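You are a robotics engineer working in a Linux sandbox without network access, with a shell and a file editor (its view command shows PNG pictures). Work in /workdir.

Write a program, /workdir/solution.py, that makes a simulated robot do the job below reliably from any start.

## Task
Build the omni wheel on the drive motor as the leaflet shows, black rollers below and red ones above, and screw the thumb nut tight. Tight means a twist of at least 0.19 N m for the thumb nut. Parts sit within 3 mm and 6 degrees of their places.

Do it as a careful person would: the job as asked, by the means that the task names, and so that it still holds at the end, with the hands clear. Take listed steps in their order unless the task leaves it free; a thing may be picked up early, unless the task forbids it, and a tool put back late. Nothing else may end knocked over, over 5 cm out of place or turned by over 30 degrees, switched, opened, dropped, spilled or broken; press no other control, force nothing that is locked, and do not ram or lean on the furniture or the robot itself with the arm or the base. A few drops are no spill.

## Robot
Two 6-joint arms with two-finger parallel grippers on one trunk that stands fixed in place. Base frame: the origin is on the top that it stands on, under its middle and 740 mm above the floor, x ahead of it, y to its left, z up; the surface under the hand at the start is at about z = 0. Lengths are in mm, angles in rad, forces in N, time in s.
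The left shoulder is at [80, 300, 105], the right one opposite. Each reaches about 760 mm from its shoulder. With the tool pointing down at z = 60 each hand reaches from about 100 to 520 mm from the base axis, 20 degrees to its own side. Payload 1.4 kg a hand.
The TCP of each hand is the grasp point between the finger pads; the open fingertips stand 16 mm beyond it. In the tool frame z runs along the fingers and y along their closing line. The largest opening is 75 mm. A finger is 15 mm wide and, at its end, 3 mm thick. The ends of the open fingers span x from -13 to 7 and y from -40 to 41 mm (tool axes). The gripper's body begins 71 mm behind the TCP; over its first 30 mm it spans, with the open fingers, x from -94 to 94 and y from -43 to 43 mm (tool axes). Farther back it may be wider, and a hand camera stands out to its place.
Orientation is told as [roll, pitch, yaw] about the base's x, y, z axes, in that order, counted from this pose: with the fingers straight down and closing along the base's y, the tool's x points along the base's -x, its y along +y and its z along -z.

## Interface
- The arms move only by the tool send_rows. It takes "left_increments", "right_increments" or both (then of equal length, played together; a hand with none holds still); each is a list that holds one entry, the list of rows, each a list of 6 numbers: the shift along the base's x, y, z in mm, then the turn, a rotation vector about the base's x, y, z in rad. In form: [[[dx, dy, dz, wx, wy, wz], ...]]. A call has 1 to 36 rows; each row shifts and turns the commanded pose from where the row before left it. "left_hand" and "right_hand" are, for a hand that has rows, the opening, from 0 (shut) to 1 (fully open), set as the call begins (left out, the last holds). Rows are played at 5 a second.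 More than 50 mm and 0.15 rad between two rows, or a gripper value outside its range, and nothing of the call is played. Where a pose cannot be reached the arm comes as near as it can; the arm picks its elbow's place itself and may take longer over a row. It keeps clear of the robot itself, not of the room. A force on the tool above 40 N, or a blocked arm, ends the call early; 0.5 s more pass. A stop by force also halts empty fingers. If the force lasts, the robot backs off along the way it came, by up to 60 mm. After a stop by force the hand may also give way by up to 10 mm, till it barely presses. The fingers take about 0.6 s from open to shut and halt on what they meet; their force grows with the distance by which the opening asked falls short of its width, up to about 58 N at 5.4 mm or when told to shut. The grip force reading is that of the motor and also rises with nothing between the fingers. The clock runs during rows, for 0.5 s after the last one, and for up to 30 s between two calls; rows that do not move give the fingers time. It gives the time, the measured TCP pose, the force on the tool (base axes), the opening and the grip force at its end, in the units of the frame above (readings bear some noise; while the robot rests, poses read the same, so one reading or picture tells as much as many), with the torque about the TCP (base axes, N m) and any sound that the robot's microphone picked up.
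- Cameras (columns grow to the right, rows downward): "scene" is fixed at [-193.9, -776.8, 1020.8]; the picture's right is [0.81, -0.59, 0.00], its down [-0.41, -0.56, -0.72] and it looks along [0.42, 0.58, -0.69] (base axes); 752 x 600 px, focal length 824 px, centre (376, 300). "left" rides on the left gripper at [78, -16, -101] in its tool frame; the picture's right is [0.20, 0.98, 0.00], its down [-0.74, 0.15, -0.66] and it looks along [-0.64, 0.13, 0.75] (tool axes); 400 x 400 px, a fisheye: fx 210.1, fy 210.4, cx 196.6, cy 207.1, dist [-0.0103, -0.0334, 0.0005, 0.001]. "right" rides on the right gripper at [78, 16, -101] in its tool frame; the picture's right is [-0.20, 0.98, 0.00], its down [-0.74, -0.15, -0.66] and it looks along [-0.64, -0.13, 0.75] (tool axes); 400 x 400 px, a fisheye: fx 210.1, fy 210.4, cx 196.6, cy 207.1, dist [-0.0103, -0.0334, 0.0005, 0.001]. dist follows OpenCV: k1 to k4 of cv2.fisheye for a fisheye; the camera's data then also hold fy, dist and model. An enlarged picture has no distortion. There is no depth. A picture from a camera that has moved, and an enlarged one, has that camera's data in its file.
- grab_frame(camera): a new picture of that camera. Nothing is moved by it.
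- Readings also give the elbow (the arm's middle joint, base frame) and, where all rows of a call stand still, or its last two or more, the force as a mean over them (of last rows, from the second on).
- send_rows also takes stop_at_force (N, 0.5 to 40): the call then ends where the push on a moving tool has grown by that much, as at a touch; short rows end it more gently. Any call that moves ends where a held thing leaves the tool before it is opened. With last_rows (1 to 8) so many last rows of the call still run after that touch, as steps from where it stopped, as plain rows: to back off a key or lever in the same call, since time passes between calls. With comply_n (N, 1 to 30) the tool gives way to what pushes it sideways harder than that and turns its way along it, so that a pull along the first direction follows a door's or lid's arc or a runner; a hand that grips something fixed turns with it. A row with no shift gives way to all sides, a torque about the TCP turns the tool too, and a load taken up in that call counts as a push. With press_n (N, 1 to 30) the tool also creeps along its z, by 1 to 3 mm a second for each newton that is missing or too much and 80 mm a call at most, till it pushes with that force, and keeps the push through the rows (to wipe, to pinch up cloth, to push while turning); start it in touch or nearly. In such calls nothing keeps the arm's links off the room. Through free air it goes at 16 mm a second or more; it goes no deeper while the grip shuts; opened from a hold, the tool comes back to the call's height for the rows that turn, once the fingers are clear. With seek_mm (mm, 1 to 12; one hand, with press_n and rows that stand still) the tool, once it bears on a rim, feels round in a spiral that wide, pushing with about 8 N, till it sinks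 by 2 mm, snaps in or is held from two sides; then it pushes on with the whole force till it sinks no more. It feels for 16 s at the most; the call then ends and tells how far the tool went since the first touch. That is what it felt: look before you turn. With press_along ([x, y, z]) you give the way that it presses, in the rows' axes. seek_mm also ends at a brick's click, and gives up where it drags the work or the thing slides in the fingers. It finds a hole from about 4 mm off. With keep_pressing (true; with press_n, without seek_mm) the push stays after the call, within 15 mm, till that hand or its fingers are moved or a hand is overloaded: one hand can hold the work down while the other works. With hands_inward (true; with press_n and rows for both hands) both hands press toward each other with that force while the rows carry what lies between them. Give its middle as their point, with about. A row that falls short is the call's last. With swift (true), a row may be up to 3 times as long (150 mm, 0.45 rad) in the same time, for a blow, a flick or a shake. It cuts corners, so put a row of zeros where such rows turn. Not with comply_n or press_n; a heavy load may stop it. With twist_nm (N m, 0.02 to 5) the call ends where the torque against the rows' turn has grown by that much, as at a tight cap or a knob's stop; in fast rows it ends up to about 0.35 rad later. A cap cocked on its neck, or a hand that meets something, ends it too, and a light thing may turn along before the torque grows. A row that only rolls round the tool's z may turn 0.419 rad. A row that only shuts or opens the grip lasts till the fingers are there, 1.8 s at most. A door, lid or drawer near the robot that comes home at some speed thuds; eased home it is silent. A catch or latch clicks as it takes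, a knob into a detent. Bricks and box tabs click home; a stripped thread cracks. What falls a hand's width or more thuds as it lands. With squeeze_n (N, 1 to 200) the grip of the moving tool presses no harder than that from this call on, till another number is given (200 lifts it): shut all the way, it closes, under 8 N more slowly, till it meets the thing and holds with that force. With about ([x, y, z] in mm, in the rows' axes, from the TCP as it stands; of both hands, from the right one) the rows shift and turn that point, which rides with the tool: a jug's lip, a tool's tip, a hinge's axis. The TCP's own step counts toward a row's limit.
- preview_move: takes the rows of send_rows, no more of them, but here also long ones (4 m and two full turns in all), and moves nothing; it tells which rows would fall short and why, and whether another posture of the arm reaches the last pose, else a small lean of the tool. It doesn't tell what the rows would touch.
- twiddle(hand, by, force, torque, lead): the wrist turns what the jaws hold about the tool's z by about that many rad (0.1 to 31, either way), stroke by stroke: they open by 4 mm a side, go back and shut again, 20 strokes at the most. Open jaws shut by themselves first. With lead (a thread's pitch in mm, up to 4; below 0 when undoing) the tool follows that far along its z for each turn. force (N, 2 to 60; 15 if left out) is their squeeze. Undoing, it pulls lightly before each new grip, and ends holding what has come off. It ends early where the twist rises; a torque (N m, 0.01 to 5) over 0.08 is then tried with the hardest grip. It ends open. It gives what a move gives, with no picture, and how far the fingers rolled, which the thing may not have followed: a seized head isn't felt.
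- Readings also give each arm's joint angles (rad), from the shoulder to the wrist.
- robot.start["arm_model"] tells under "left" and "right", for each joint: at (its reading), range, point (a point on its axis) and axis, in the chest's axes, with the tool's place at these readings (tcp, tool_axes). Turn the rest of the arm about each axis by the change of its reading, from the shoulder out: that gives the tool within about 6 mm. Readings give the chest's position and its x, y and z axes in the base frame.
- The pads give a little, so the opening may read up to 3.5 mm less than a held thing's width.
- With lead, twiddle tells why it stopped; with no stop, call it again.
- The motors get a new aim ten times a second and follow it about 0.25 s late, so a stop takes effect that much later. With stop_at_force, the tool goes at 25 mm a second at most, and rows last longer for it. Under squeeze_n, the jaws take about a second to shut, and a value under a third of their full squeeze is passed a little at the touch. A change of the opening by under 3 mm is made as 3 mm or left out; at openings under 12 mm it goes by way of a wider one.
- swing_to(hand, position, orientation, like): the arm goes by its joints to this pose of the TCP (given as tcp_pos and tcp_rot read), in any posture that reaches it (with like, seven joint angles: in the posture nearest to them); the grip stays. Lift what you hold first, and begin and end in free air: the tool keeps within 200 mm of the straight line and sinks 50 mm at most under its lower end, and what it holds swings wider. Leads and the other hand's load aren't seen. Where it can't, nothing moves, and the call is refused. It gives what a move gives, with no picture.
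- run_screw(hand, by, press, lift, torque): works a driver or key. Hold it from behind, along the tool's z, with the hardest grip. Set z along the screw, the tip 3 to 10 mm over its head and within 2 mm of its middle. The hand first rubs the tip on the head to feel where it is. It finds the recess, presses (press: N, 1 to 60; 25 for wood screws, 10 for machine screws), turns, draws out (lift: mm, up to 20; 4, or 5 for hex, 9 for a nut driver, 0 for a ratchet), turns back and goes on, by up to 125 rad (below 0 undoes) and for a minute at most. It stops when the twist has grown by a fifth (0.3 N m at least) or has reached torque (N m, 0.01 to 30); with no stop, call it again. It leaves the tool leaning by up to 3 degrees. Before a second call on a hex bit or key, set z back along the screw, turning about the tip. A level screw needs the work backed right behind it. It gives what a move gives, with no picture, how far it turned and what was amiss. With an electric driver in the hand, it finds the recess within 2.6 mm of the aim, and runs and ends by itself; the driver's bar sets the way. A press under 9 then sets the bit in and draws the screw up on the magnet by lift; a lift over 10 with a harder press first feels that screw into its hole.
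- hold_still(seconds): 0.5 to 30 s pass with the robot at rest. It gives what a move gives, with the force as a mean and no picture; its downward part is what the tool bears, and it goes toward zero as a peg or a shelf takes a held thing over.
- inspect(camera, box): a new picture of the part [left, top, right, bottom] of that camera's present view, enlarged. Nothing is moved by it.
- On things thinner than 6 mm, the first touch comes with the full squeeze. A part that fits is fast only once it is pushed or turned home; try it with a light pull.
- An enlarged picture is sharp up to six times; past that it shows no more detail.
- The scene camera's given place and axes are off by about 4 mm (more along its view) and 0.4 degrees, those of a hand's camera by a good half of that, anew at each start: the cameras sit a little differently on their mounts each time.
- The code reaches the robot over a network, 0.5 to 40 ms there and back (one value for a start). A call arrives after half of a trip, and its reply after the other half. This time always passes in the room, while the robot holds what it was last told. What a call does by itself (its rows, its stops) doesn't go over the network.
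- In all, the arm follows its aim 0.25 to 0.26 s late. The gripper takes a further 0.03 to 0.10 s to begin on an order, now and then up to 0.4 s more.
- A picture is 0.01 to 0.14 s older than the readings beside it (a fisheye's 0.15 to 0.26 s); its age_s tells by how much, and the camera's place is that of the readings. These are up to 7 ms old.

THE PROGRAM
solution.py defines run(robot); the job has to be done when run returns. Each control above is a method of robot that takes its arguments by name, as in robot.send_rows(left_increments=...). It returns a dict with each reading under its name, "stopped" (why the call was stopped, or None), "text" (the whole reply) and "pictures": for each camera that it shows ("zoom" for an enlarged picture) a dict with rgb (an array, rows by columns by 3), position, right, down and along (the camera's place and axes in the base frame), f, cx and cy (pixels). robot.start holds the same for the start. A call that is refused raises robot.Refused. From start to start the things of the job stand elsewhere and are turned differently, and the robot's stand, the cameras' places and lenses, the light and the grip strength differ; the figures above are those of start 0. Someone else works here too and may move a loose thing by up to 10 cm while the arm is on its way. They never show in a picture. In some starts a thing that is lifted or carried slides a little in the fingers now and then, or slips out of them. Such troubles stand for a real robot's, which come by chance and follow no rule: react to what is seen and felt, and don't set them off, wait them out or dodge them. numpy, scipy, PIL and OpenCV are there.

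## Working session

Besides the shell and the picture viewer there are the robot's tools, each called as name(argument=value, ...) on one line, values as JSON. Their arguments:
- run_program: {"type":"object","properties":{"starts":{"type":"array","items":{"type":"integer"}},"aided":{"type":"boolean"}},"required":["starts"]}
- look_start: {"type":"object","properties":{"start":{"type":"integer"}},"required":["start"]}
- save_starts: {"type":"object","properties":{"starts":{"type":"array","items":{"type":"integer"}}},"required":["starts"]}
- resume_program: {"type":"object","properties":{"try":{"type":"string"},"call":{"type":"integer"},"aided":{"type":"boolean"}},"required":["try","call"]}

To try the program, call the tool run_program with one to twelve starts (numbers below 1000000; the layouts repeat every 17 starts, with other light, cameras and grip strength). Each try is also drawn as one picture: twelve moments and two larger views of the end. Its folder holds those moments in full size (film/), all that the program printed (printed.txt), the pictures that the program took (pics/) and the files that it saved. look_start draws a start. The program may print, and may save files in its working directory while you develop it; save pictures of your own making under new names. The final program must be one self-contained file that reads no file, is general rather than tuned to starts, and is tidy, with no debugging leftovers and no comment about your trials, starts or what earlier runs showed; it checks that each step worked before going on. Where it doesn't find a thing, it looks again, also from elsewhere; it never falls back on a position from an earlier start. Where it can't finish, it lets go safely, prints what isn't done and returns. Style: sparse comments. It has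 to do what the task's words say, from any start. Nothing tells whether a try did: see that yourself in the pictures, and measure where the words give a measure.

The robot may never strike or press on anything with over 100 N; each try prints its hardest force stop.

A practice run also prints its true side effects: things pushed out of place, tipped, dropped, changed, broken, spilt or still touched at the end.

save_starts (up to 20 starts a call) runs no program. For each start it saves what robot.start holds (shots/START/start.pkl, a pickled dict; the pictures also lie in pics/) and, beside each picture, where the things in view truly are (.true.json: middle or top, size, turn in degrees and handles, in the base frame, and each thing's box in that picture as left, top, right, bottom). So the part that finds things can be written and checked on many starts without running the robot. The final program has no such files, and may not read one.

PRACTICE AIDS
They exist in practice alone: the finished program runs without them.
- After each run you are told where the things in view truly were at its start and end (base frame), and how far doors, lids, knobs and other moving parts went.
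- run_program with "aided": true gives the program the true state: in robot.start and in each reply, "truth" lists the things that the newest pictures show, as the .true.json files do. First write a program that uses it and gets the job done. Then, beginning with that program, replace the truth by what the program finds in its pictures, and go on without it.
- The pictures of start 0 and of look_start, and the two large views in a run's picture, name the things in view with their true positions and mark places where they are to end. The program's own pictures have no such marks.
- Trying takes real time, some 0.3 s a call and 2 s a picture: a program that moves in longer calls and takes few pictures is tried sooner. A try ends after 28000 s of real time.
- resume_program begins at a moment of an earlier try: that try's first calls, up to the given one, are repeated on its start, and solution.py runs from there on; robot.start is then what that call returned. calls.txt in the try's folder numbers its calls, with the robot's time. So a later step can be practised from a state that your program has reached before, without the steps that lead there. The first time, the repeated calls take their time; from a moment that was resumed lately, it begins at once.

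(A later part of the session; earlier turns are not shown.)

View /tmp/m.png

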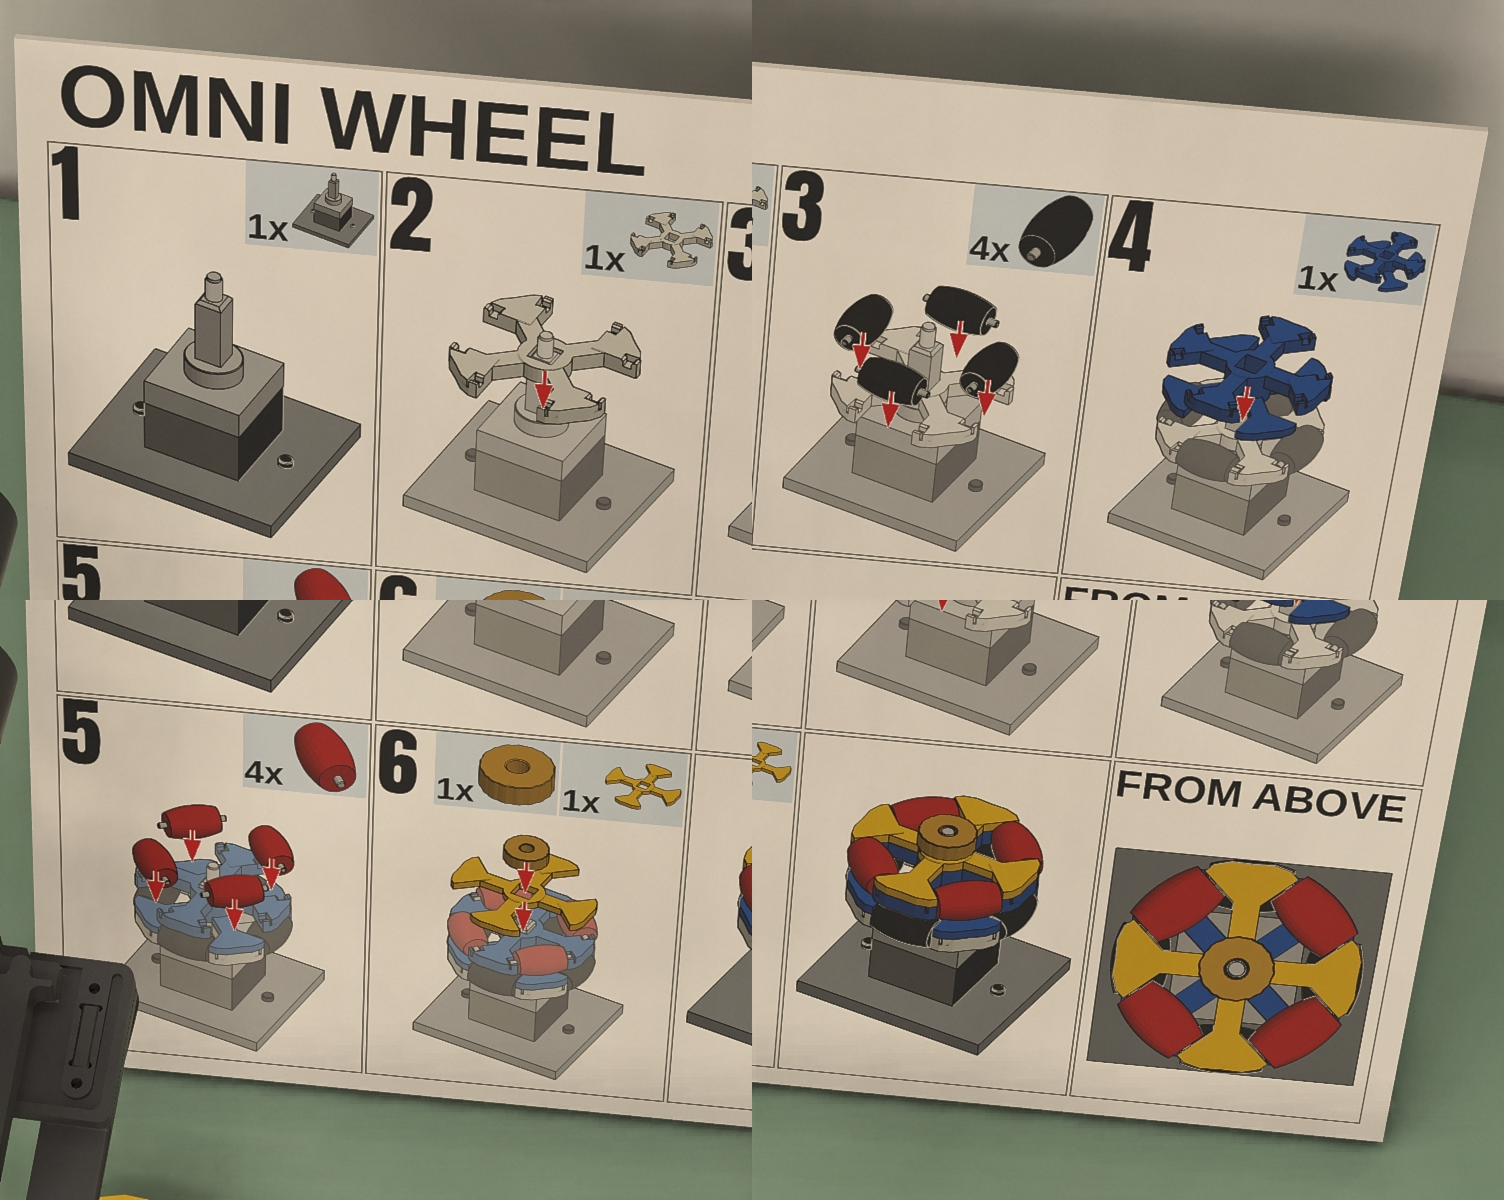

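```bash
cd /workdir; python3 -c "
from PIL import Image
W=Image.new('RGB',(752*2,1200))
for k,n in enumerate(['white','motor','rack']):
    W.paste(Image.open(f'runs/002_start1/{n}.png'),((k%2)*752,(k//2)*600))
W.paste(Image.open(f'runs/002_start1/l1.png'),(752,600))
W.paste(Image.open(f'runs/002_start1/l3.png').resize((352,352)),(752+400,600))
W.save('/tmp/m.png')
"; cat runs/002_start1/printed.txt | cut -c1-400 | head -3; cat runs/002_start1/pics/008_zoom.json
```

```text
leaf1 5.57 times; it has an f, cx and cy of its own {'position': array([-106.8,  -10.5, 1396.4]), 'right': array([ 0.1898, -0.9818,  0.    ]), 'down': array([-0.9331, -0.1804, -0.3112]), 'along': array([ 0.3055,  0.0591, -0.9504]), 'f': 4591.3, 'cx': 562.6, 'cy': 1567.3, 'age_s': 0.104, 'rgb': (600, 752, 3)} ['stopped', 'text', '5.57 times; it has an f, cx and cy of its own', 'truth', 'pictures']
leaf2 5.37 times; it has an f, cx and cy of its own {'position': array([-106.8,  -10.5, 1396.4]), 'right': array([ 0.1898, -0.9818,  0.    ]), 'down': array([-0.9331, -0.1804, -0.3112]), 'along': array([ 0.3055,  0.0591, -0.9504]), 'f': 4427.4, 'cx': -128.9, 'cy': 1481.7, 'age_s': 0.077, 'rgb': (600, 752, 3)} ['stopped', 'text', '5.37 times; it has an f, cx and cy of its own', 'truth', 'pictures']
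leaf3 5.57 times; it has an f, cx and cy of its own {'position': array([-106.8,  -10.5, 1396.4]), 'right': array([ 0.1898, -0.9818,  0.    ]), 'down': array([-0.9331, -0.1804, -0.3112]), 'along': array([ 0.3055,  0.0591, -0.9504]), 'f': 4591.3, 'cx': 562.6, 'cy': 1121.6, 'age_s': 0.061, 'rgb': (600, 752, 3)} ['stopped', 'text', '5.57 times; it has an f, cx and cy of its own', 'truth', 'pictures']
{"position": [318.3, 277.3, 217.9], "right": [-0.2076, 0.9781, -0.0124], "down": [0.7504, 0.1673, 0.6394], "along": [0.6275, 0.1235, -0.7687], "f": 684.3, "cx": 384.8, "cy": 422.8, "age_s": 0.209}
```

View /tmp/m.png

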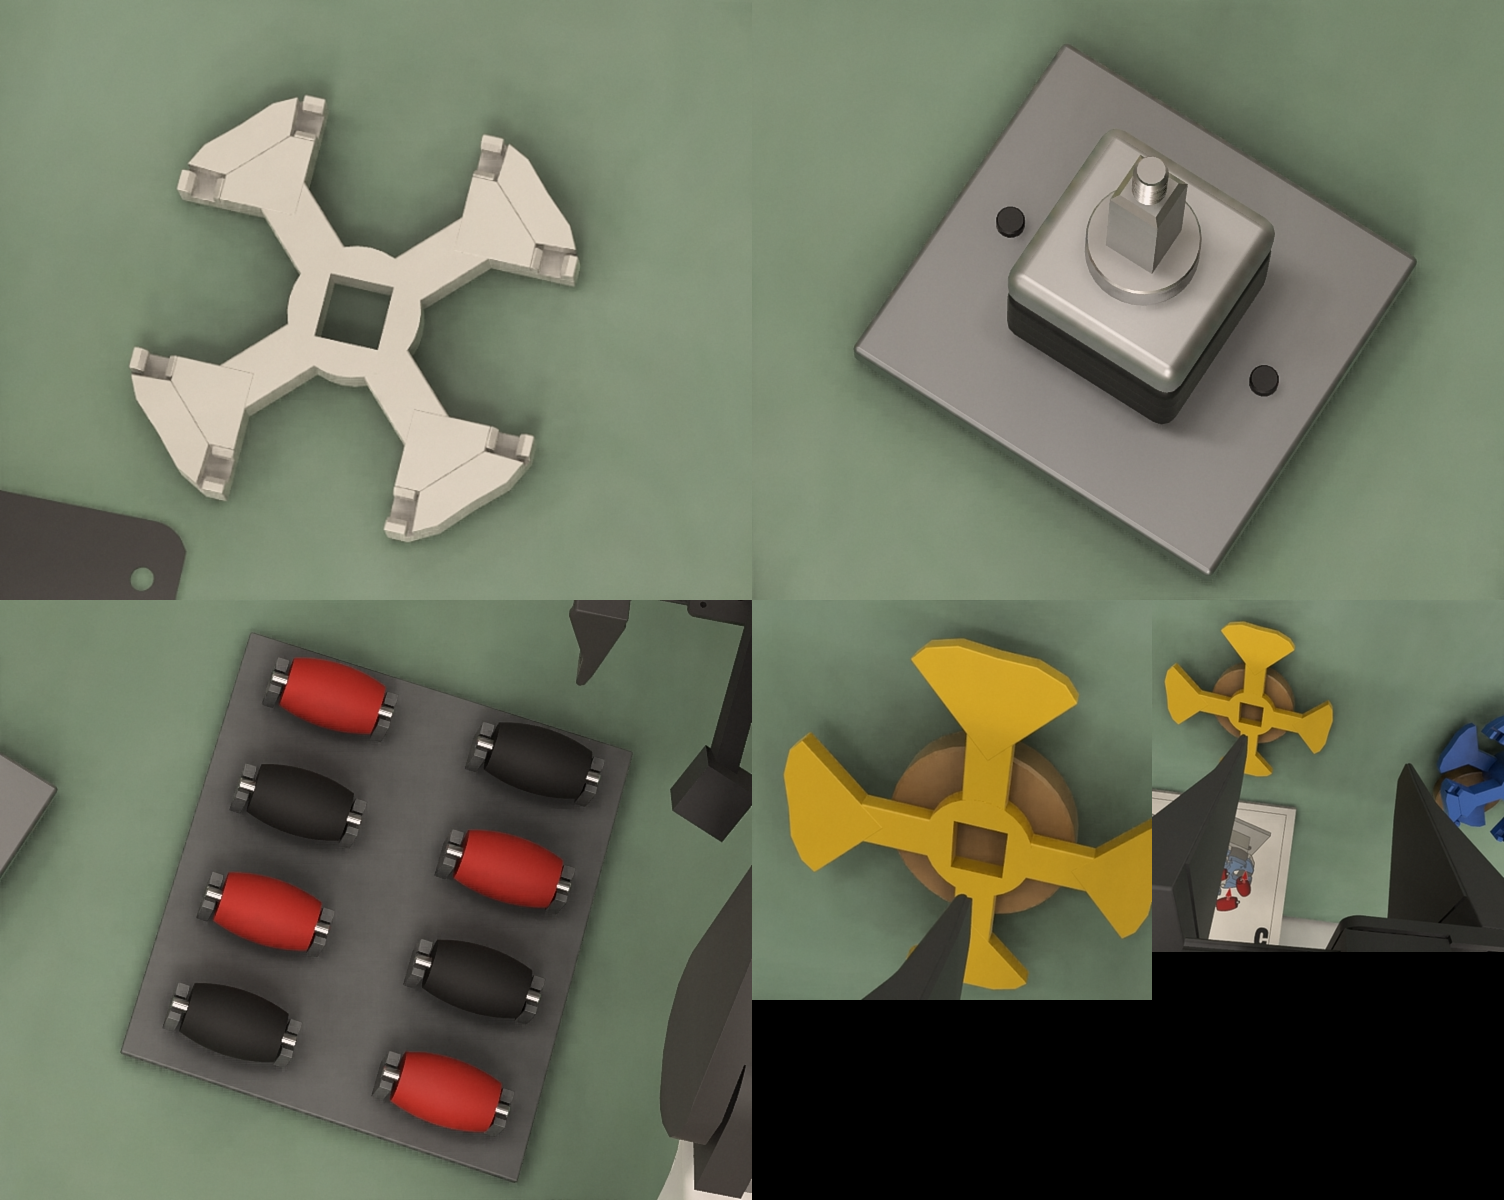

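```bash
cd /workdir; cat > solution.py <<'EOF'
import numpy as np, time, pickle
from PIL import Image
def run(robot):
    out={}
    c=robot.start['pictures']['scene']
    def proj(p):
        d=np.array(p)-c['position']
        return c['cx']+c['f']*d@c['right']/(d@c['along']), c['cy']+c['f']*d@c['down']/(d@c['along']), d@c['along']
    def z(name, cam, box):
        box=[int(round(b)) for b in box]
        try: r=robot.inspect(camera=cam, box=box)
        except robot.Refused as e:
            print(name,e); return
        p=r['pictures']['zoom']
        out[name]=p
        Image.fromarray(p['rgb']).save(name+'.png')
    tr=robot.start['truth']
    pickle.dump(tr,open('truth.pkl','wb'))
    if isinstance(tr,dict): tr=tr.get('things',tr.get('scene'))
    for t in tr:
        n=t['name'].split()[0]
        if n in ('white','blue','yellow','drive','thumb','roller'):
            u,v,d=proj(t['centre']); s=max(max(t['size'])*0.62*c['f']/d, 30)
            if 0<u<752 and 0<v<600:
                z(n,'scene',[max(0,u-s),max(0,v-s),min(752,u+s),min(600,v+s)])
    for h in ('left','right'):
        u,v,d=proj(np.array(robot.start[h+'_tcp_pos'])+[-20,0,50]); s=130*c['f']/d
        if 0<u<752 and 0<v<600:
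            z(h,'scene',[max(0,u-s),max(0,v-s),min(752,u+s),min(600,v+s)])
    pickle.dump(out,open('z.pkl','wb'))
EOF
```

```text
(no output)
```

run_program(starts=[10,4,7,16], aided=true)

```text
start 10: the program ran to its end; ended at 2 s after 8 calls; force stops 0; side effects: none; picture: runs/003_start10/film.png
truly, at the start (base frame, mm): drive motor middle [481.0, 47.0, 72.0], turned 103.0 degrees; white star plate middle [413.0, -182.0, 6.0], turned -49.0 degrees; blue star plate middle [694.0, 124.0, 14.0], turned 43.0 degrees; yellow star plate middle [666.0, -149.0, 18.0], turned -172.0 degrees; black roller middle [231.0, -28.0, 22.0], turned -166.0 degrees; black roller middle [155.0, -99.0, 22.0], turned -166.0 degrees; black roller middle [255.0, -125.0, 22.0], turned -166.0 degrees; black roller middle [180.0, -196.0, 22.0], turned -166.0 degrees; red roller middle [143.0, -50.0, 22.0], turned -166.0 degrees; red roller middle [243.0, -77.0, 22.0], turned -166.0 degrees; red roller middle [167.0, -147.0, 22.0], turned -166.0 degrees; red roller middle [267.0, -174.0, 22.0], turned -166.0 degrees; thumb nut middle [536.0, -201.0, 8.0], turned -72.0 degrees; wheel leaflet middle [439.0, -389.0, 133.0], turned 179.0 degrees; roller rack middle [205.0, -112.0, 13.0], turned -166.0 degrees; round block middle [666.0, -149.0, 7.0], turned -172.0 degrees
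truly, at the end (base frame, mm): drive motor middle [481.0, 47.0, 72.0], turned 103.0 degrees; white star plate middle [413.0, -182.0, 6.0], turned -49.0 degrees; blue star plate middle [694.0, 124.0, 14.0], turned 43.0 degrees; yellow star plate middle [666.0, -149.0, 18.0], turned -172.0 degrees; black roller middle [231.0, -28.0, 22.0], turned -166.0 degrees; black roller middle [155.0, -99.0, 22.0], turned -166.0 degrees; black roller middle [255.0, -125.0, 22.0], turned -166.0 degrees; black roller middle [180.0, -196.0, 22.0], turned -166.0 degrees; red roller middle [143.0, -50.0, 22.0], turned -166.0 degrees; red roller middle [243.0, -77.0, 22.0], turned -166.0 degrees; red roller middle [167.0, -147.0, 22.0], turned -166.0 degrees; red roller middle [267.0, -174.0, 22.0], turned -166.0 degrees; thumb nut middle [536.0, -201.0, 8.0], turned -72.0 degrees; wheel leaflet middle [439.0, -389.0, 133.0], turned 179.0 degrees; roller rack middle [205.0, -112.0, 13.0], turned -166.0 degrees; round block middle [666.0, -149.0, 7.0], turned -172.0 degrees

start 4: the program ran to its end; ended at 2 s after 8 calls; force stops 0; side effects: none; picture: runs/003_start4/film.png
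truly, at the start (base frame, mm): drive motor middle [318.0, 1.0, 72.0], turned 115.0 degrees; white star plate middle [183.0, -111.0, 6.0], turned 69.0 degrees; blue star plate middle [-150.0, 103.0, 24.0], turned 131.0 degrees; yellow star plate middle [173.0, 175.0, 18.0], turned -59.0 degrees; black roller middle [332.0, -287.0, 22.0], turned -20.0 degrees; black roller middle [434.0, -270.0, 22.0], turned -20.0 degrees; black roller middle [366.0, -193.0, 22.0], turned -20.0 degrees; black roller middle [468.0, -176.0, 22.0], turned -20.0 degrees; red roller middle [417.0, -317.0, 22.0], turned -20.0 degrees; red roller middle [349.0, -240.0, 22.0], turned -20.0 degrees; red roller middle [451.0, -223.0, 22.0], turned -20.0 degrees; red roller middle [383.0, -146.0, 22.0], turned -20.0 degrees; thumb nut middle [471.0, -55.0, 8.0], turned 11.0 degrees; roller rack middle [400.0, -231.0, 13.0], turned -20.0 degrees; wheel leaflet middle [404.0, 284.0, 133.0], turned -44.0 degrees; round block middle [173.0, 175.0, 7.0], turned -59.0 degrees
truly, at the end (base frame, mm): drive motor middle [318.0, 1.0, 72.0], turned 115.0 degrees; white star plate middle [183.0, -111.0, 6.0], turned 69.0 degrees; blue star plate middle [-150.0, 103.0, 24.0], turned 131.0 degrees; yellow star plate middle [173.0, 175.0, 18.0], turned -59.0 degrees; black roller middle [332.0, -287.0, 22.0], turned -20.0 degrees; black roller middle [434.0, -270.0, 22.0], turned -20.0 degrees; black roller middle [366.0, -193.0, 22.0], turned -20.0 degrees; black roller middle [468.0, -176.0, 22.0], turned -20.0 degrees; red roller middle [417.0, -317.0, 22.0], turned -20.0 degrees; red roller middle [349.0, -240.0, 22.0], turned -20.0 degrees; red roller middle [451.0, -223.0, 22.0], turned -20.0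 degrees; red roller middle [383.0, -146.0, 22.0], turned -20.0 degrees; thumb nut middle [471.0, -55.0, 8.0], turned 11.0 degrees; roller rack middle [400.0, -231.0, 13.0], turned -20.0 degrees; wheel leaflet middle [404.0, 284.0, 133.0], turned -44.0 degrees; round block middle [173.0, 175.0, 7.0], turned -59.0 degrees

start 7: the program ran to its end; ended at 2 s after 8 calls; force stops 0; side effects: none; picture: runs/003_start7/film.png
truly, at the start (base frame, mm): drive motor middle [322.0, 116.0, 72.0], turned 7.0 degrees; white star plate middle [399.0, 451.0, 6.0], turned 131.0 degrees; blue star plate middle [200.0, 374.0, 14.0], turned -81.0 degrees; yellow star plate middle [464.0, 264.0, 18.0], turned -93.0 degrees; black roller middle [310.0, -141.0, 22.0], turned -117.0 degrees; black roller middle [314.0, -244.0, 22.0], turned -117.0 degrees; black roller middle [400.0, -186.0, 22.0], turned -117.0 degrees; black roller middle [404.0, -289.0, 22.0], turned -117.0 degrees; red roller middle [270.0, -221.0, 22.0], turned -117.0 degrees; red roller middle [355.0, -163.0, 22.0], turned -117.0 degrees; red roller middle [359.0, -266.0, 22.0], turned -117.0 degrees; red roller middle [444.0, -208.0, 22.0], turned -117.0 degrees; thumb nut middle [467.0, 36.0, 8.0], turned -155.0 degrees; round block middle [464.0, 264.0, 7.0], turned -93.0 degrees; roller rack middle [357.0, -215.0, 13.0], turned -117.0 degrees; round block middle [300.0, 390.0, 7.0], turned -90.0 degrees
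truly, at the end (base frame, mm): drive motor middle [322.0, 116.0, 72.0], turned 7.0 degrees; white star plate middle [399.0, 451.0, 6.0], turned 131.0 degrees; blue star plate middle [200.0, 374.0, 14.0], turned -81.0 degrees; yellow star plate middle [464.0, 264.0, 18.0], turned -93.0 degrees; black roller middle [310.0, -141.0, 22.0], turned -117.0 degrees; black roller middle [314.0, -244.0, 22.0], turned -117.0 degrees; black roller middle [400.0, -186.0, 22.0], turned -117.0 degrees; black roller middle [404.0, -289.0, 22.0], turned -117.0 degrees; red roller middle [270.0, -221.0, 22.0], turned -117.0 degrees; red roller middle [355.0, -163.0, 22.0], turned -117.0 degrees; red roller middle [359.0, -266.0, 22.0], turned -117.0 degrees; red roller middle [444.0, -208.0, 22.0], turned -117.0 degrees; thumb nut middle [467.0, 36.0, 8.0], turned -155.0 degrees; round block middle [464.0, 264.0, 7.0], turned -93.0 degrees; roller rack middle [357.0, -215.0, 13.0], turned -117.0 degrees; round block middle [300.0, 390.0, 7.0], turned -90.0 degrees

start 16: the program ran to its end; ended at 2 s after 8 calls; force stops 0; side effects: none; picture: runs/003_start16/film.png
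truly, at the start (base frame, mm): drive motor middle [348.0, 52.0, 72.0], turned 153.0 degrees; white star plate middle [186.0, 137.0, 6.0], turned -90.0 degrees; blue star plate middle [205.0, 422.0, 23.0], turned -33.0 degrees; yellow star plate middle [442.0, 227.0, 18.0], turned -83.0 degrees; black roller middle [280.0, -142.0, 22.0], turned -77.0 degrees; black roller middle [349.0, -218.0, 22.0], turned -77.0 degrees; black roller middle [378.0, -120.0, 22.0], turned -77.0 degrees; black roller middle [446.0, -196.0, 22.0], turned -77.0 degrees; red roller middle [300.0, -229.0, 22.0], turned -77.0 degrees; red roller middle [329.0, -131.0, 22.0], turned -77.0 degrees; red roller middle [398.0, -207.0, 22.0], turned -77.0 degrees; red roller middle [426.0, -108.0, 22.0], turned -77.0 degrees; thumb nut middle [577.0, -188.0, 8.0], turned -140.0 degrees; round block middle [442.0, 227.0, 7.0], turned -83.0 degrees; round block middle [310.0, 240.0, 7.0], turned -90.0 degrees; roller rack middle [364.0, -169.0, 13.0], turned -77.0 degrees
truly, at the end (base frame, mm): drive motor middle [348.0, 52.0, 72.0], turned 153.0 degrees; white star plate middle [186.0, 137.0, 6.0], turned -90.0 degrees; blue star plate middle [205.0, 422.0, 23.0], turned -33.0 degrees; yellow star plate middle [442.0, 227.0, 18.0], turned -83.0 degrees; black roller middle [280.0, -142.0, 22.0], turned -77.0 degrees; black roller middle [349.0, -218.0, 22.0], turned -77.0 degrees; black roller middle [378.0, -120.0, 22.0], turned -77.0 degrees; black roller middle [446.0, -196.0, 22.0], turned -77.0 degrees; red roller middle [300.0, -229.0, 22.0], turned -77.0 degrees; red roller middle [329.0, -131.0, 22.0], turned -77.0 degrees; red roller middle [398.0, -207.0, 22.0], turned -77.0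 degrees; red roller middle [426.0, -108.0, 22.0], turned -77.0 degrees; thumb nut middle [577.0, -188.0, 8.0], turned -140.0 degrees; round block middle [442.0, 227.0, 7.0], turned -83.0 degrees; round block middle [310.0, 240.0, 7.0], turned -90.0 degrees; roller rack middle [364.0, -169.0, 13.0], turned -77.0 degrees
```

```bash
cd /workdir; mkdir -p dev; cat > dev/mont.py <<'EOF'
import sys
from PIL import Image
def mont(files, cols=3, out='/tmp/m.png', scale=1.0):
    ims=[Image.open(f).convert('RGB') if isinstance(f,str) else Image.fromarray(f) for f in files]
    ims=[i.resize((int(i.width*scale),int(i.height*scale)),Image.LANCZOS) if scale!=1 else i for i in ims]
    w=max(i.width for i in ims); h=max(i.height for i in ims)
    rows=(len(ims)+cols-1)//cols
    W=Image.new('RGB',(w*min(cols,len(ims)),h*rows))
    for k,i in enumerate(ims): W.paste(i,((k%cols)*w,(k//cols)*h))
    W.save(out)
if __name__=='__main__':
    mont(sys.argv[3:],int(sys.argv[1]),scale=float(sys.argv[2]))
EOF
ls runs/003_start*/*.png | tr '\n' ' '; python3 dev/mont.py 3 1 runs/003_start10/{blue,white,drive}.png runs/003_start4/blue.png runs/003_start7/{blue,white}.png
```

```text
runs/003_start10/blue.png runs/003_start10/drive.png runs/003_start10/film.png runs/003_start10/left.png runs/003_start10/right.png runs/003_start10/roller.png runs/003_start10/thumb.png runs/003_start10/white.png runs/003_start10/yellow.png runs/003_start16/blue.png runs/003_start16/drive.png runs/003_start16/film.png runs/003_start16/left.png runs/003_start16/right.png runs/003_start16/roller.png runs/003_start16/thumb.png runs/003_start16/white.png runs/003_start16/yellow.png runs/003_start4/blue.png runs/003_start4/drive.png runs/003_start4/film.png runs/003_start4/left.png runs/003_start4/right.png runs/003_start4/roller.png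 runs/003_start4/thumb.png runs/003_start4/white.png runs/003_start4/yellow.png runs/003_start7/blue.png runs/003_start7/drive.png runs/003_start7/film.png runs/003_start7/left.png runs/003_start7/right.png runs/003_start7/roller.png runs/003_start7/thumb.png runs/003_start7/white.png runs/003_start7/yellow.png 
```

View /tmp/m.png

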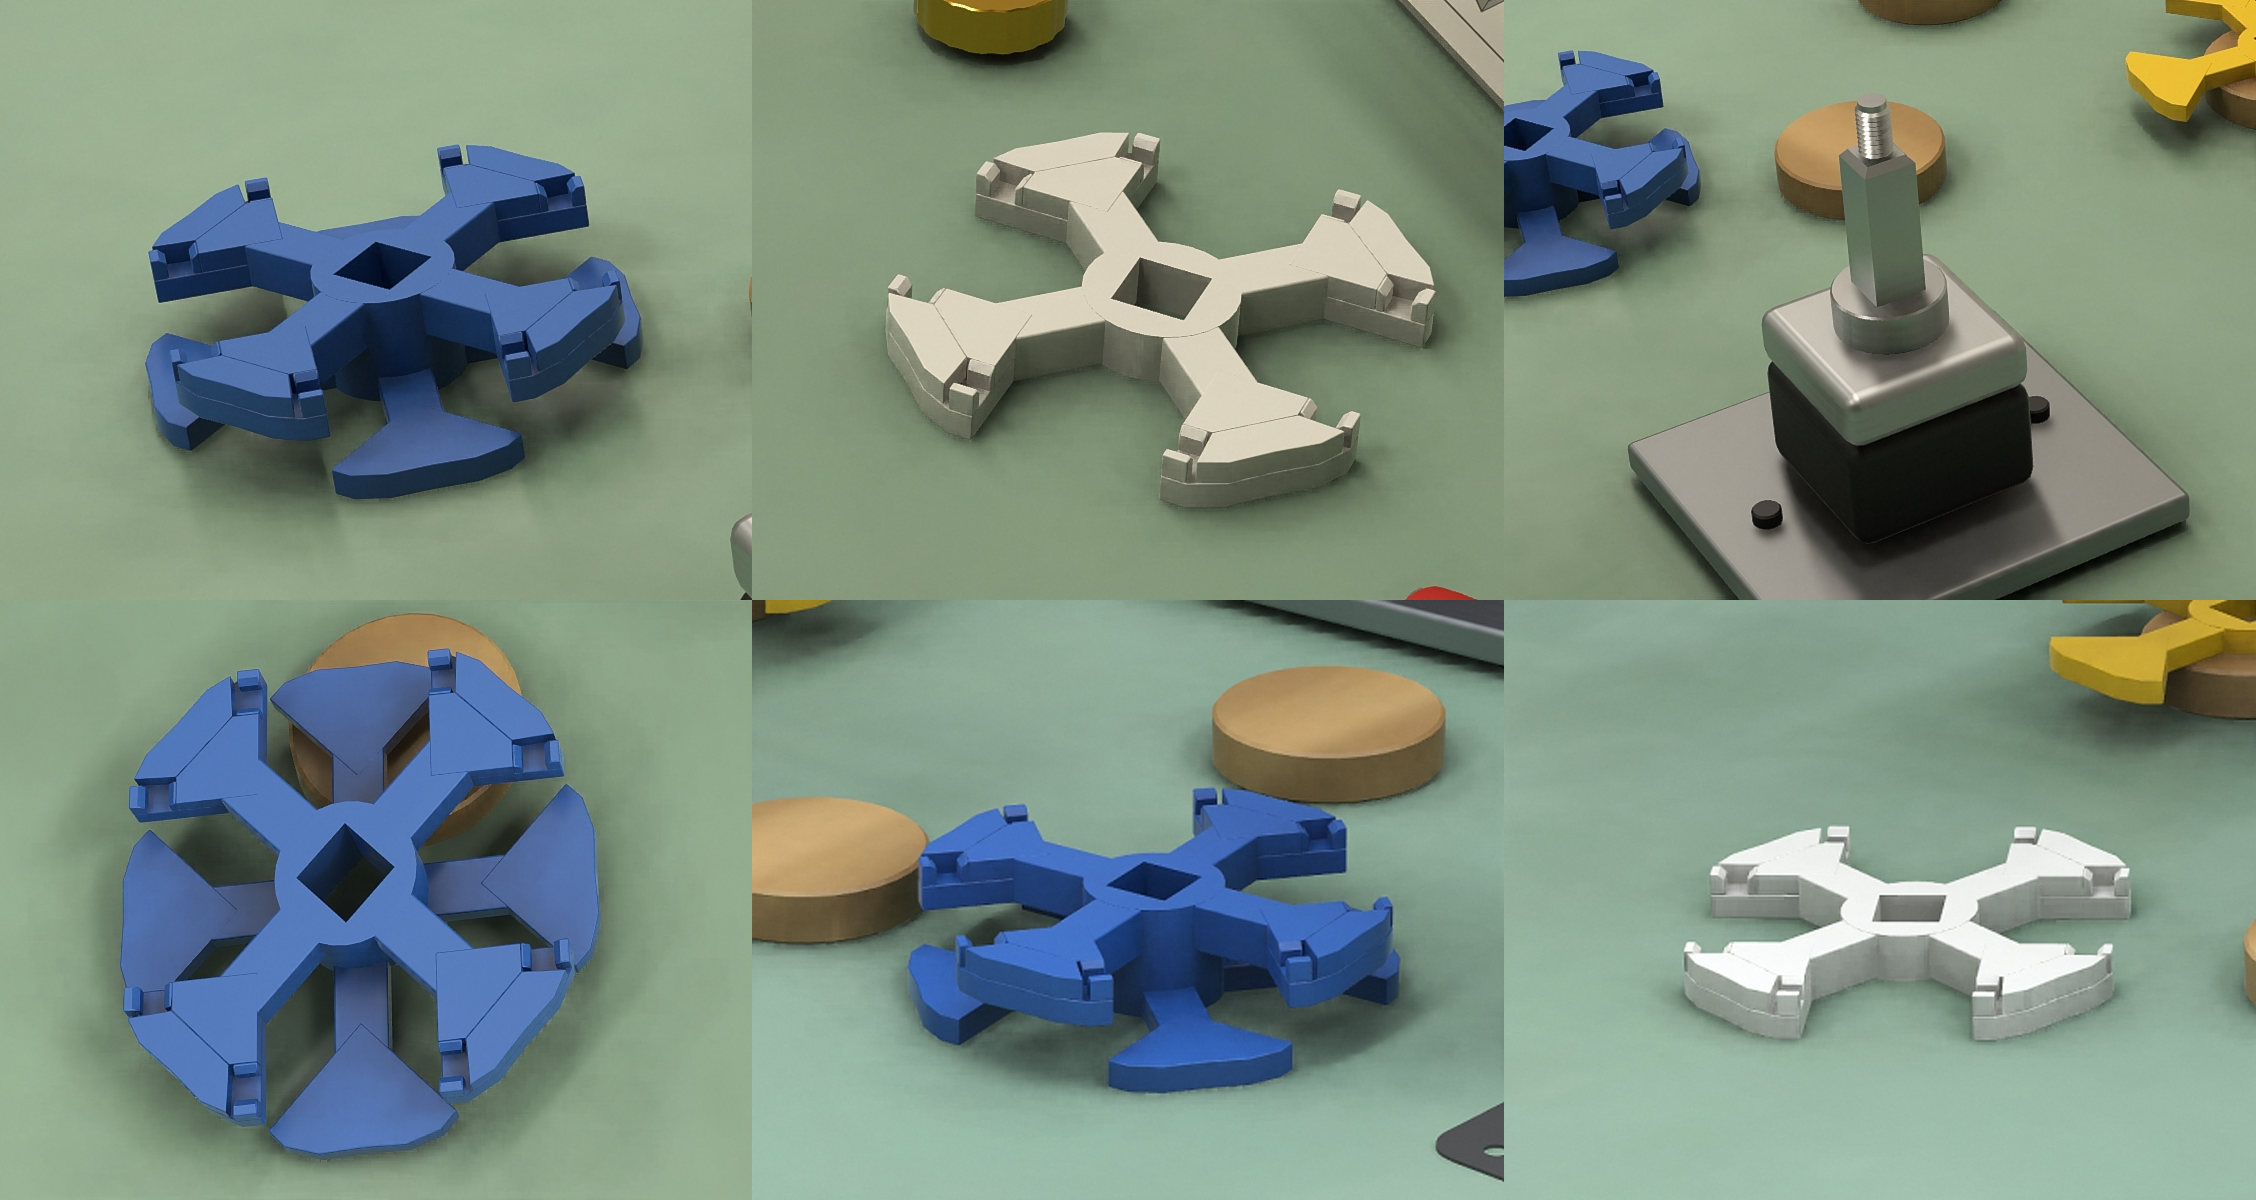

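```bash
cd /workdir; python3 dev/mont.py 3 1 runs/003_start10/{right,thumb,roller}.png runs/003_start4/right.png runs/003_start7/{left,right}.png
```

```text
(no output)
```

View /tmp/m.png

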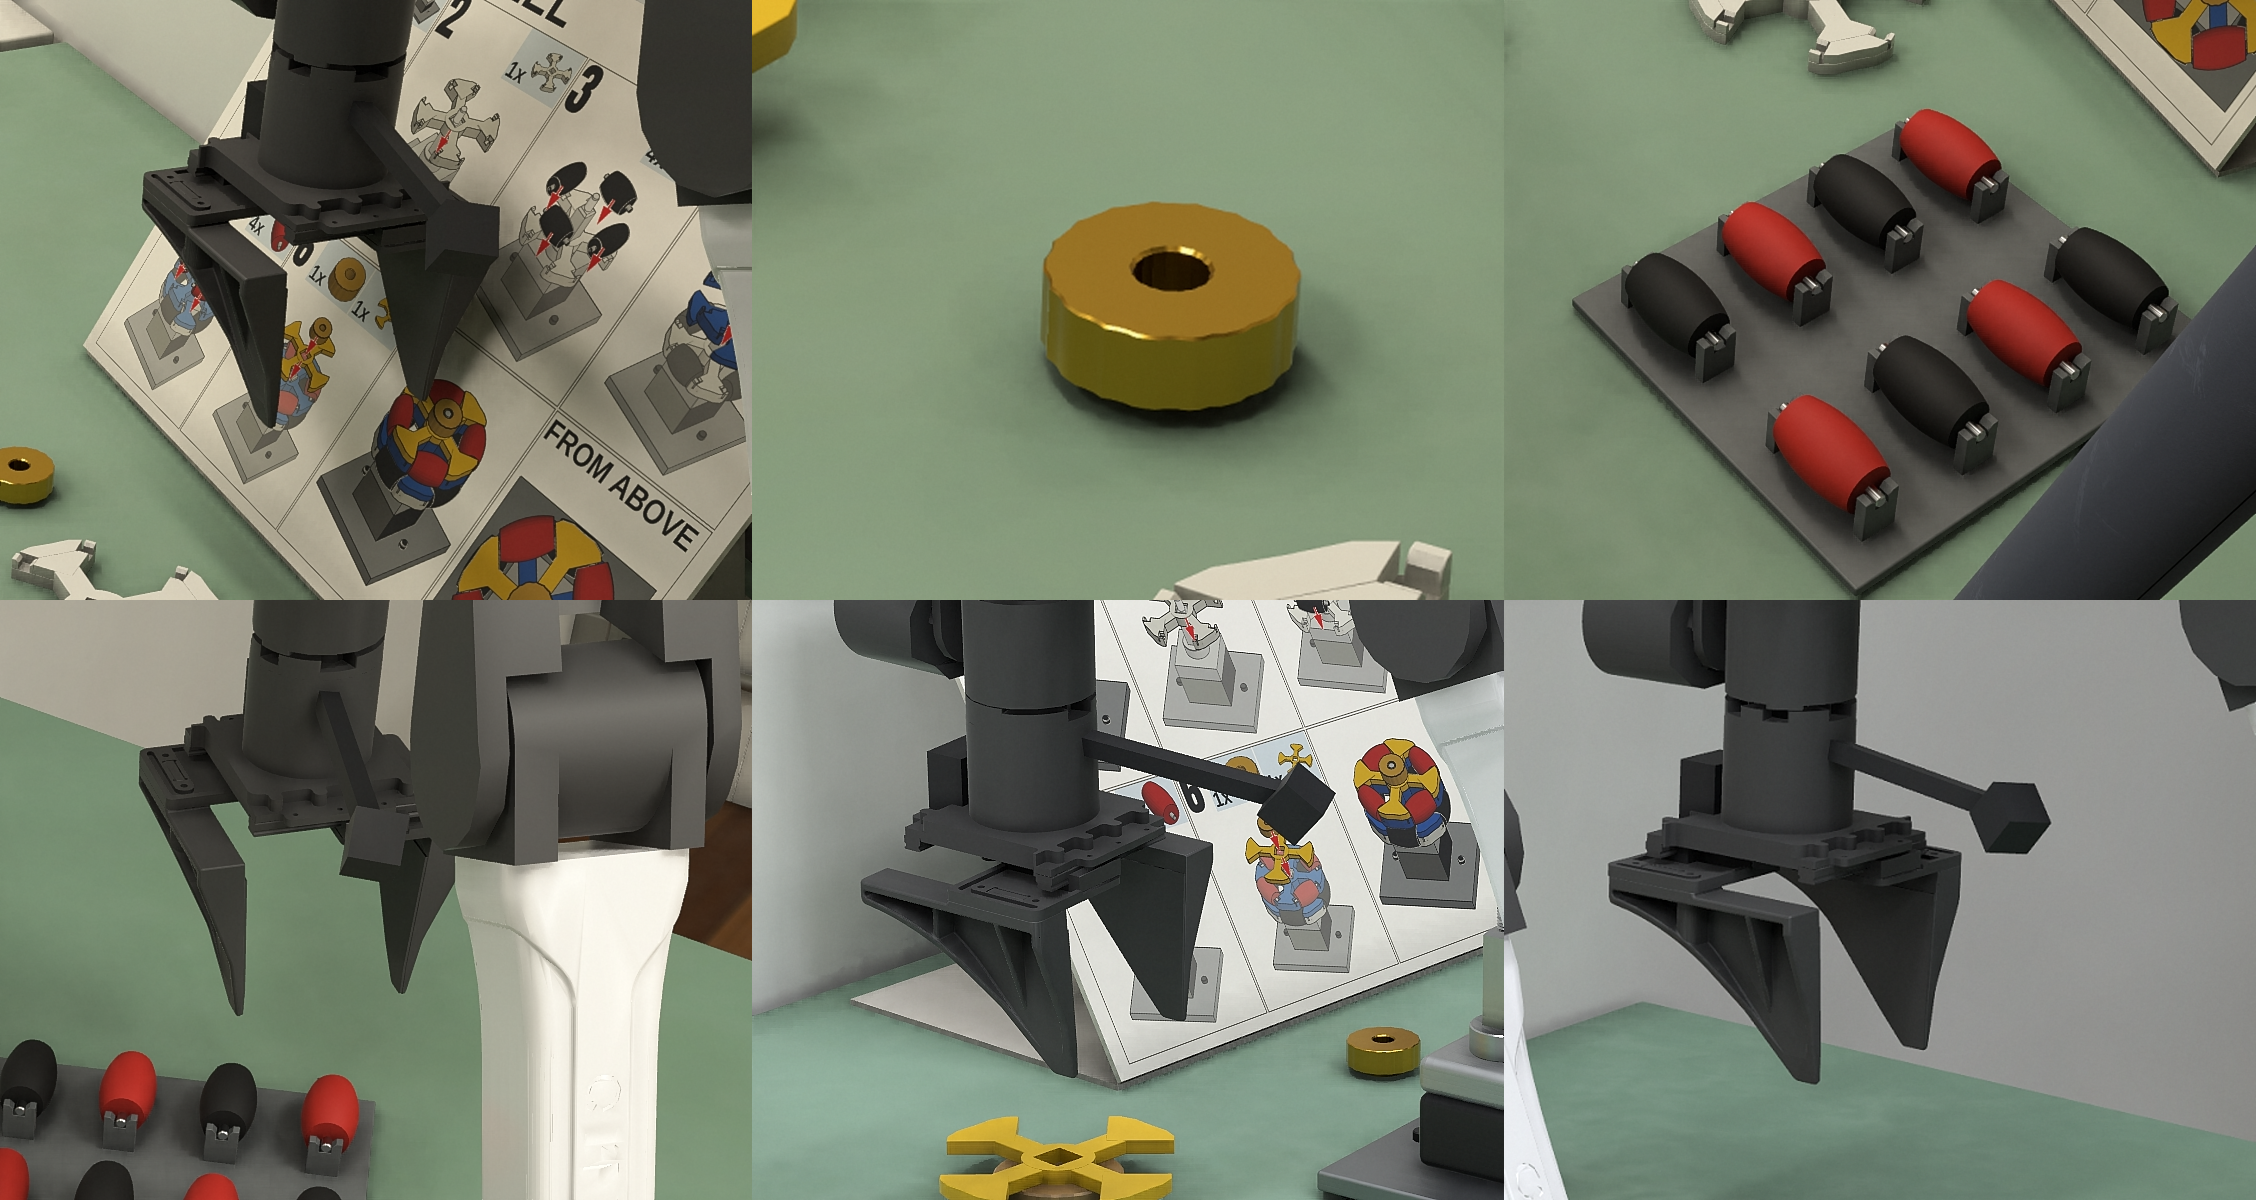

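```bash
cd /workdir; cat > dev/geo.py <<'EOF'
import numpy as np, cv2, pickle, json
from scipy.spatial.transform import Rotation as Rot
def proj(c,P):
    d=np.asarray(P,float)-c['position']
    x,y,z=d@c['right'],d@c['down'],d@c['along']
    return np.stack([c['cx']+c['f']*x/z,c['cy']+c['f']*y/z],-1)
def rz(a): return Rot.from_euler('z',a).as_matrix()
def rect(c,o,ex,ey,half,ppm,grid=10):
    n=int(2*half*ppm)
    g=(np.arange(n)-n/2)/ppm
    X,Y=np.meshgrid(g,-g)
    P=np.array(o)+X[...,None]*np.array(ex)+Y[...,None]*np.array(ey)
    uv=proj(c,P).astype(np.float32)
    im=cv2.remap(c['rgb'],uv[...,0]-.5,uv[...,1]-.5,cv2.INTER_CUBIC)
    if grid:
        ov=im.copy()
        for k in range(-int(half//grid),int(half//grid)+1):
            p=int(n/2+k*grid*ppm)
            cv2.line(ov,(p,0),(p,n),(255,0,0) if k==0 else (0,0,0),1); cv2.line(ov,(0,p),(n,p),(255,0,0) if k==0 else (0,0,0),1)
        im=cv2.addWeighted(im,.7,ov,.3,0)
    return im
def loadpic(base):
    from PIL import Image
    c=json.load(open(base+'.json'))
    c={k:(np.array(v) if isinstance(v,list) else v) for k,v in c.items()}
    c['rgb']=np.array(Image.open(base+'.png').convert('RGB'))
    return c
EOF
cd dev; python3 -c "
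from geo import *
from mont import mont
z=pickle.load(open('../runs/003_start16/z.pkl','rb'))
R=rz(np.radians(-90))
a=rect(z['white'],[186,137,12],R[:,0],R[:,1],65,8)
R=rz(np.radians(-83))
b=rect(z['yellow'],[442,227,21],R[:,0],R[:,1],65,8)
mont([a,b],2)
"
```

```text
(no output)
```

View /tmp/m.png

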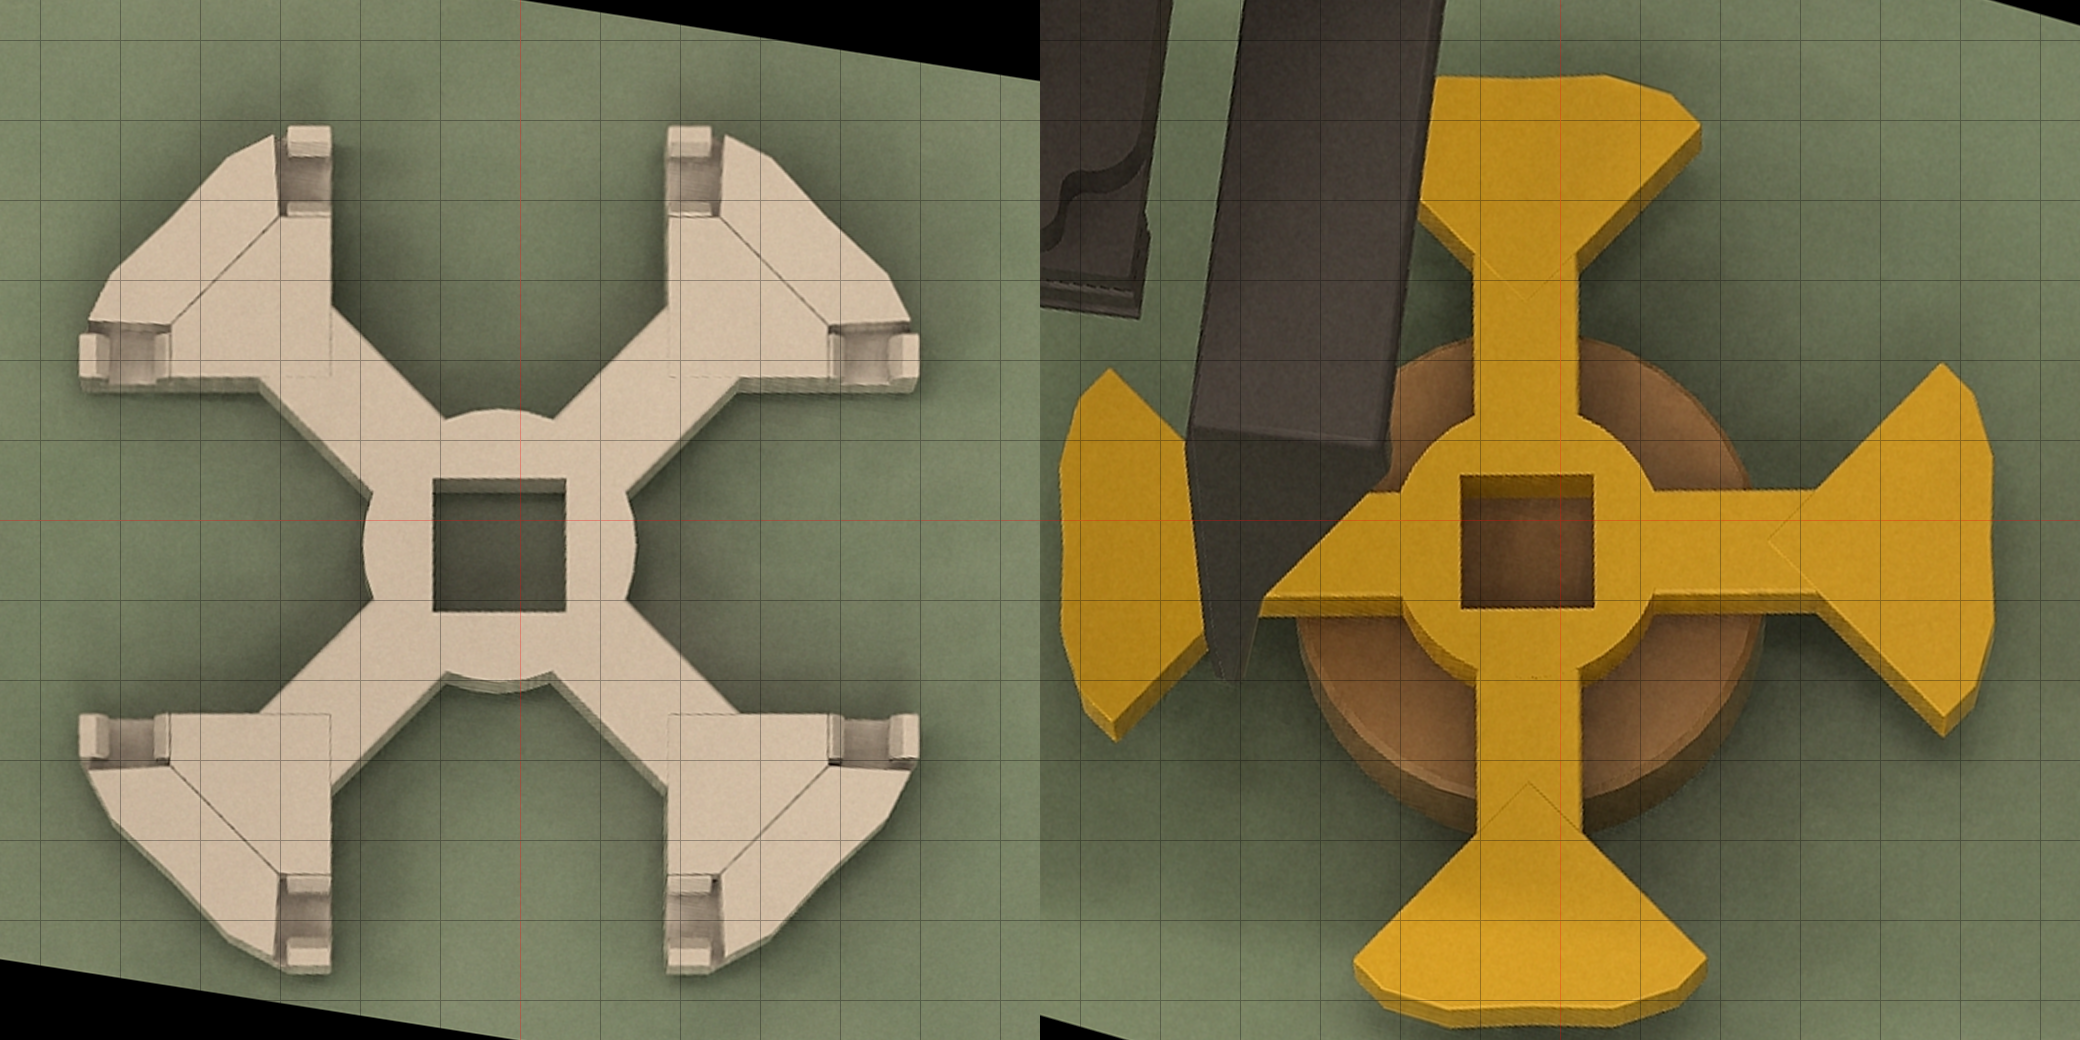

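```bash
cd /workdir/dev
python3 -c "
from geo import *
from mont import mont
z=pickle.load(open('../runs/003_start7/z.pkl','rb'))
R=rz(np.radians(7))
c=z['drive']
d=np.array([322,116,0])-c['position']; d[2]=0; d/=np.linalg.norm(d); ex=np.cross(d,[0,0,1])
a=rect(c,[322,116,80],ex,[0,0,1],80,6)
z=pickle.load(open('../runs/003_start10/z.pkl','rb'))
c=z['drive']
d=np.array([481,47,0])-c['position']; d[2]=0; d/=np.linalg.norm(d); ex=np.cross(d,[0,0,1])
b=rect(c,[481,47,110],ex,[0,0,1],40,12)
mont([a,b],2)
"
```

```text
(no output)
```

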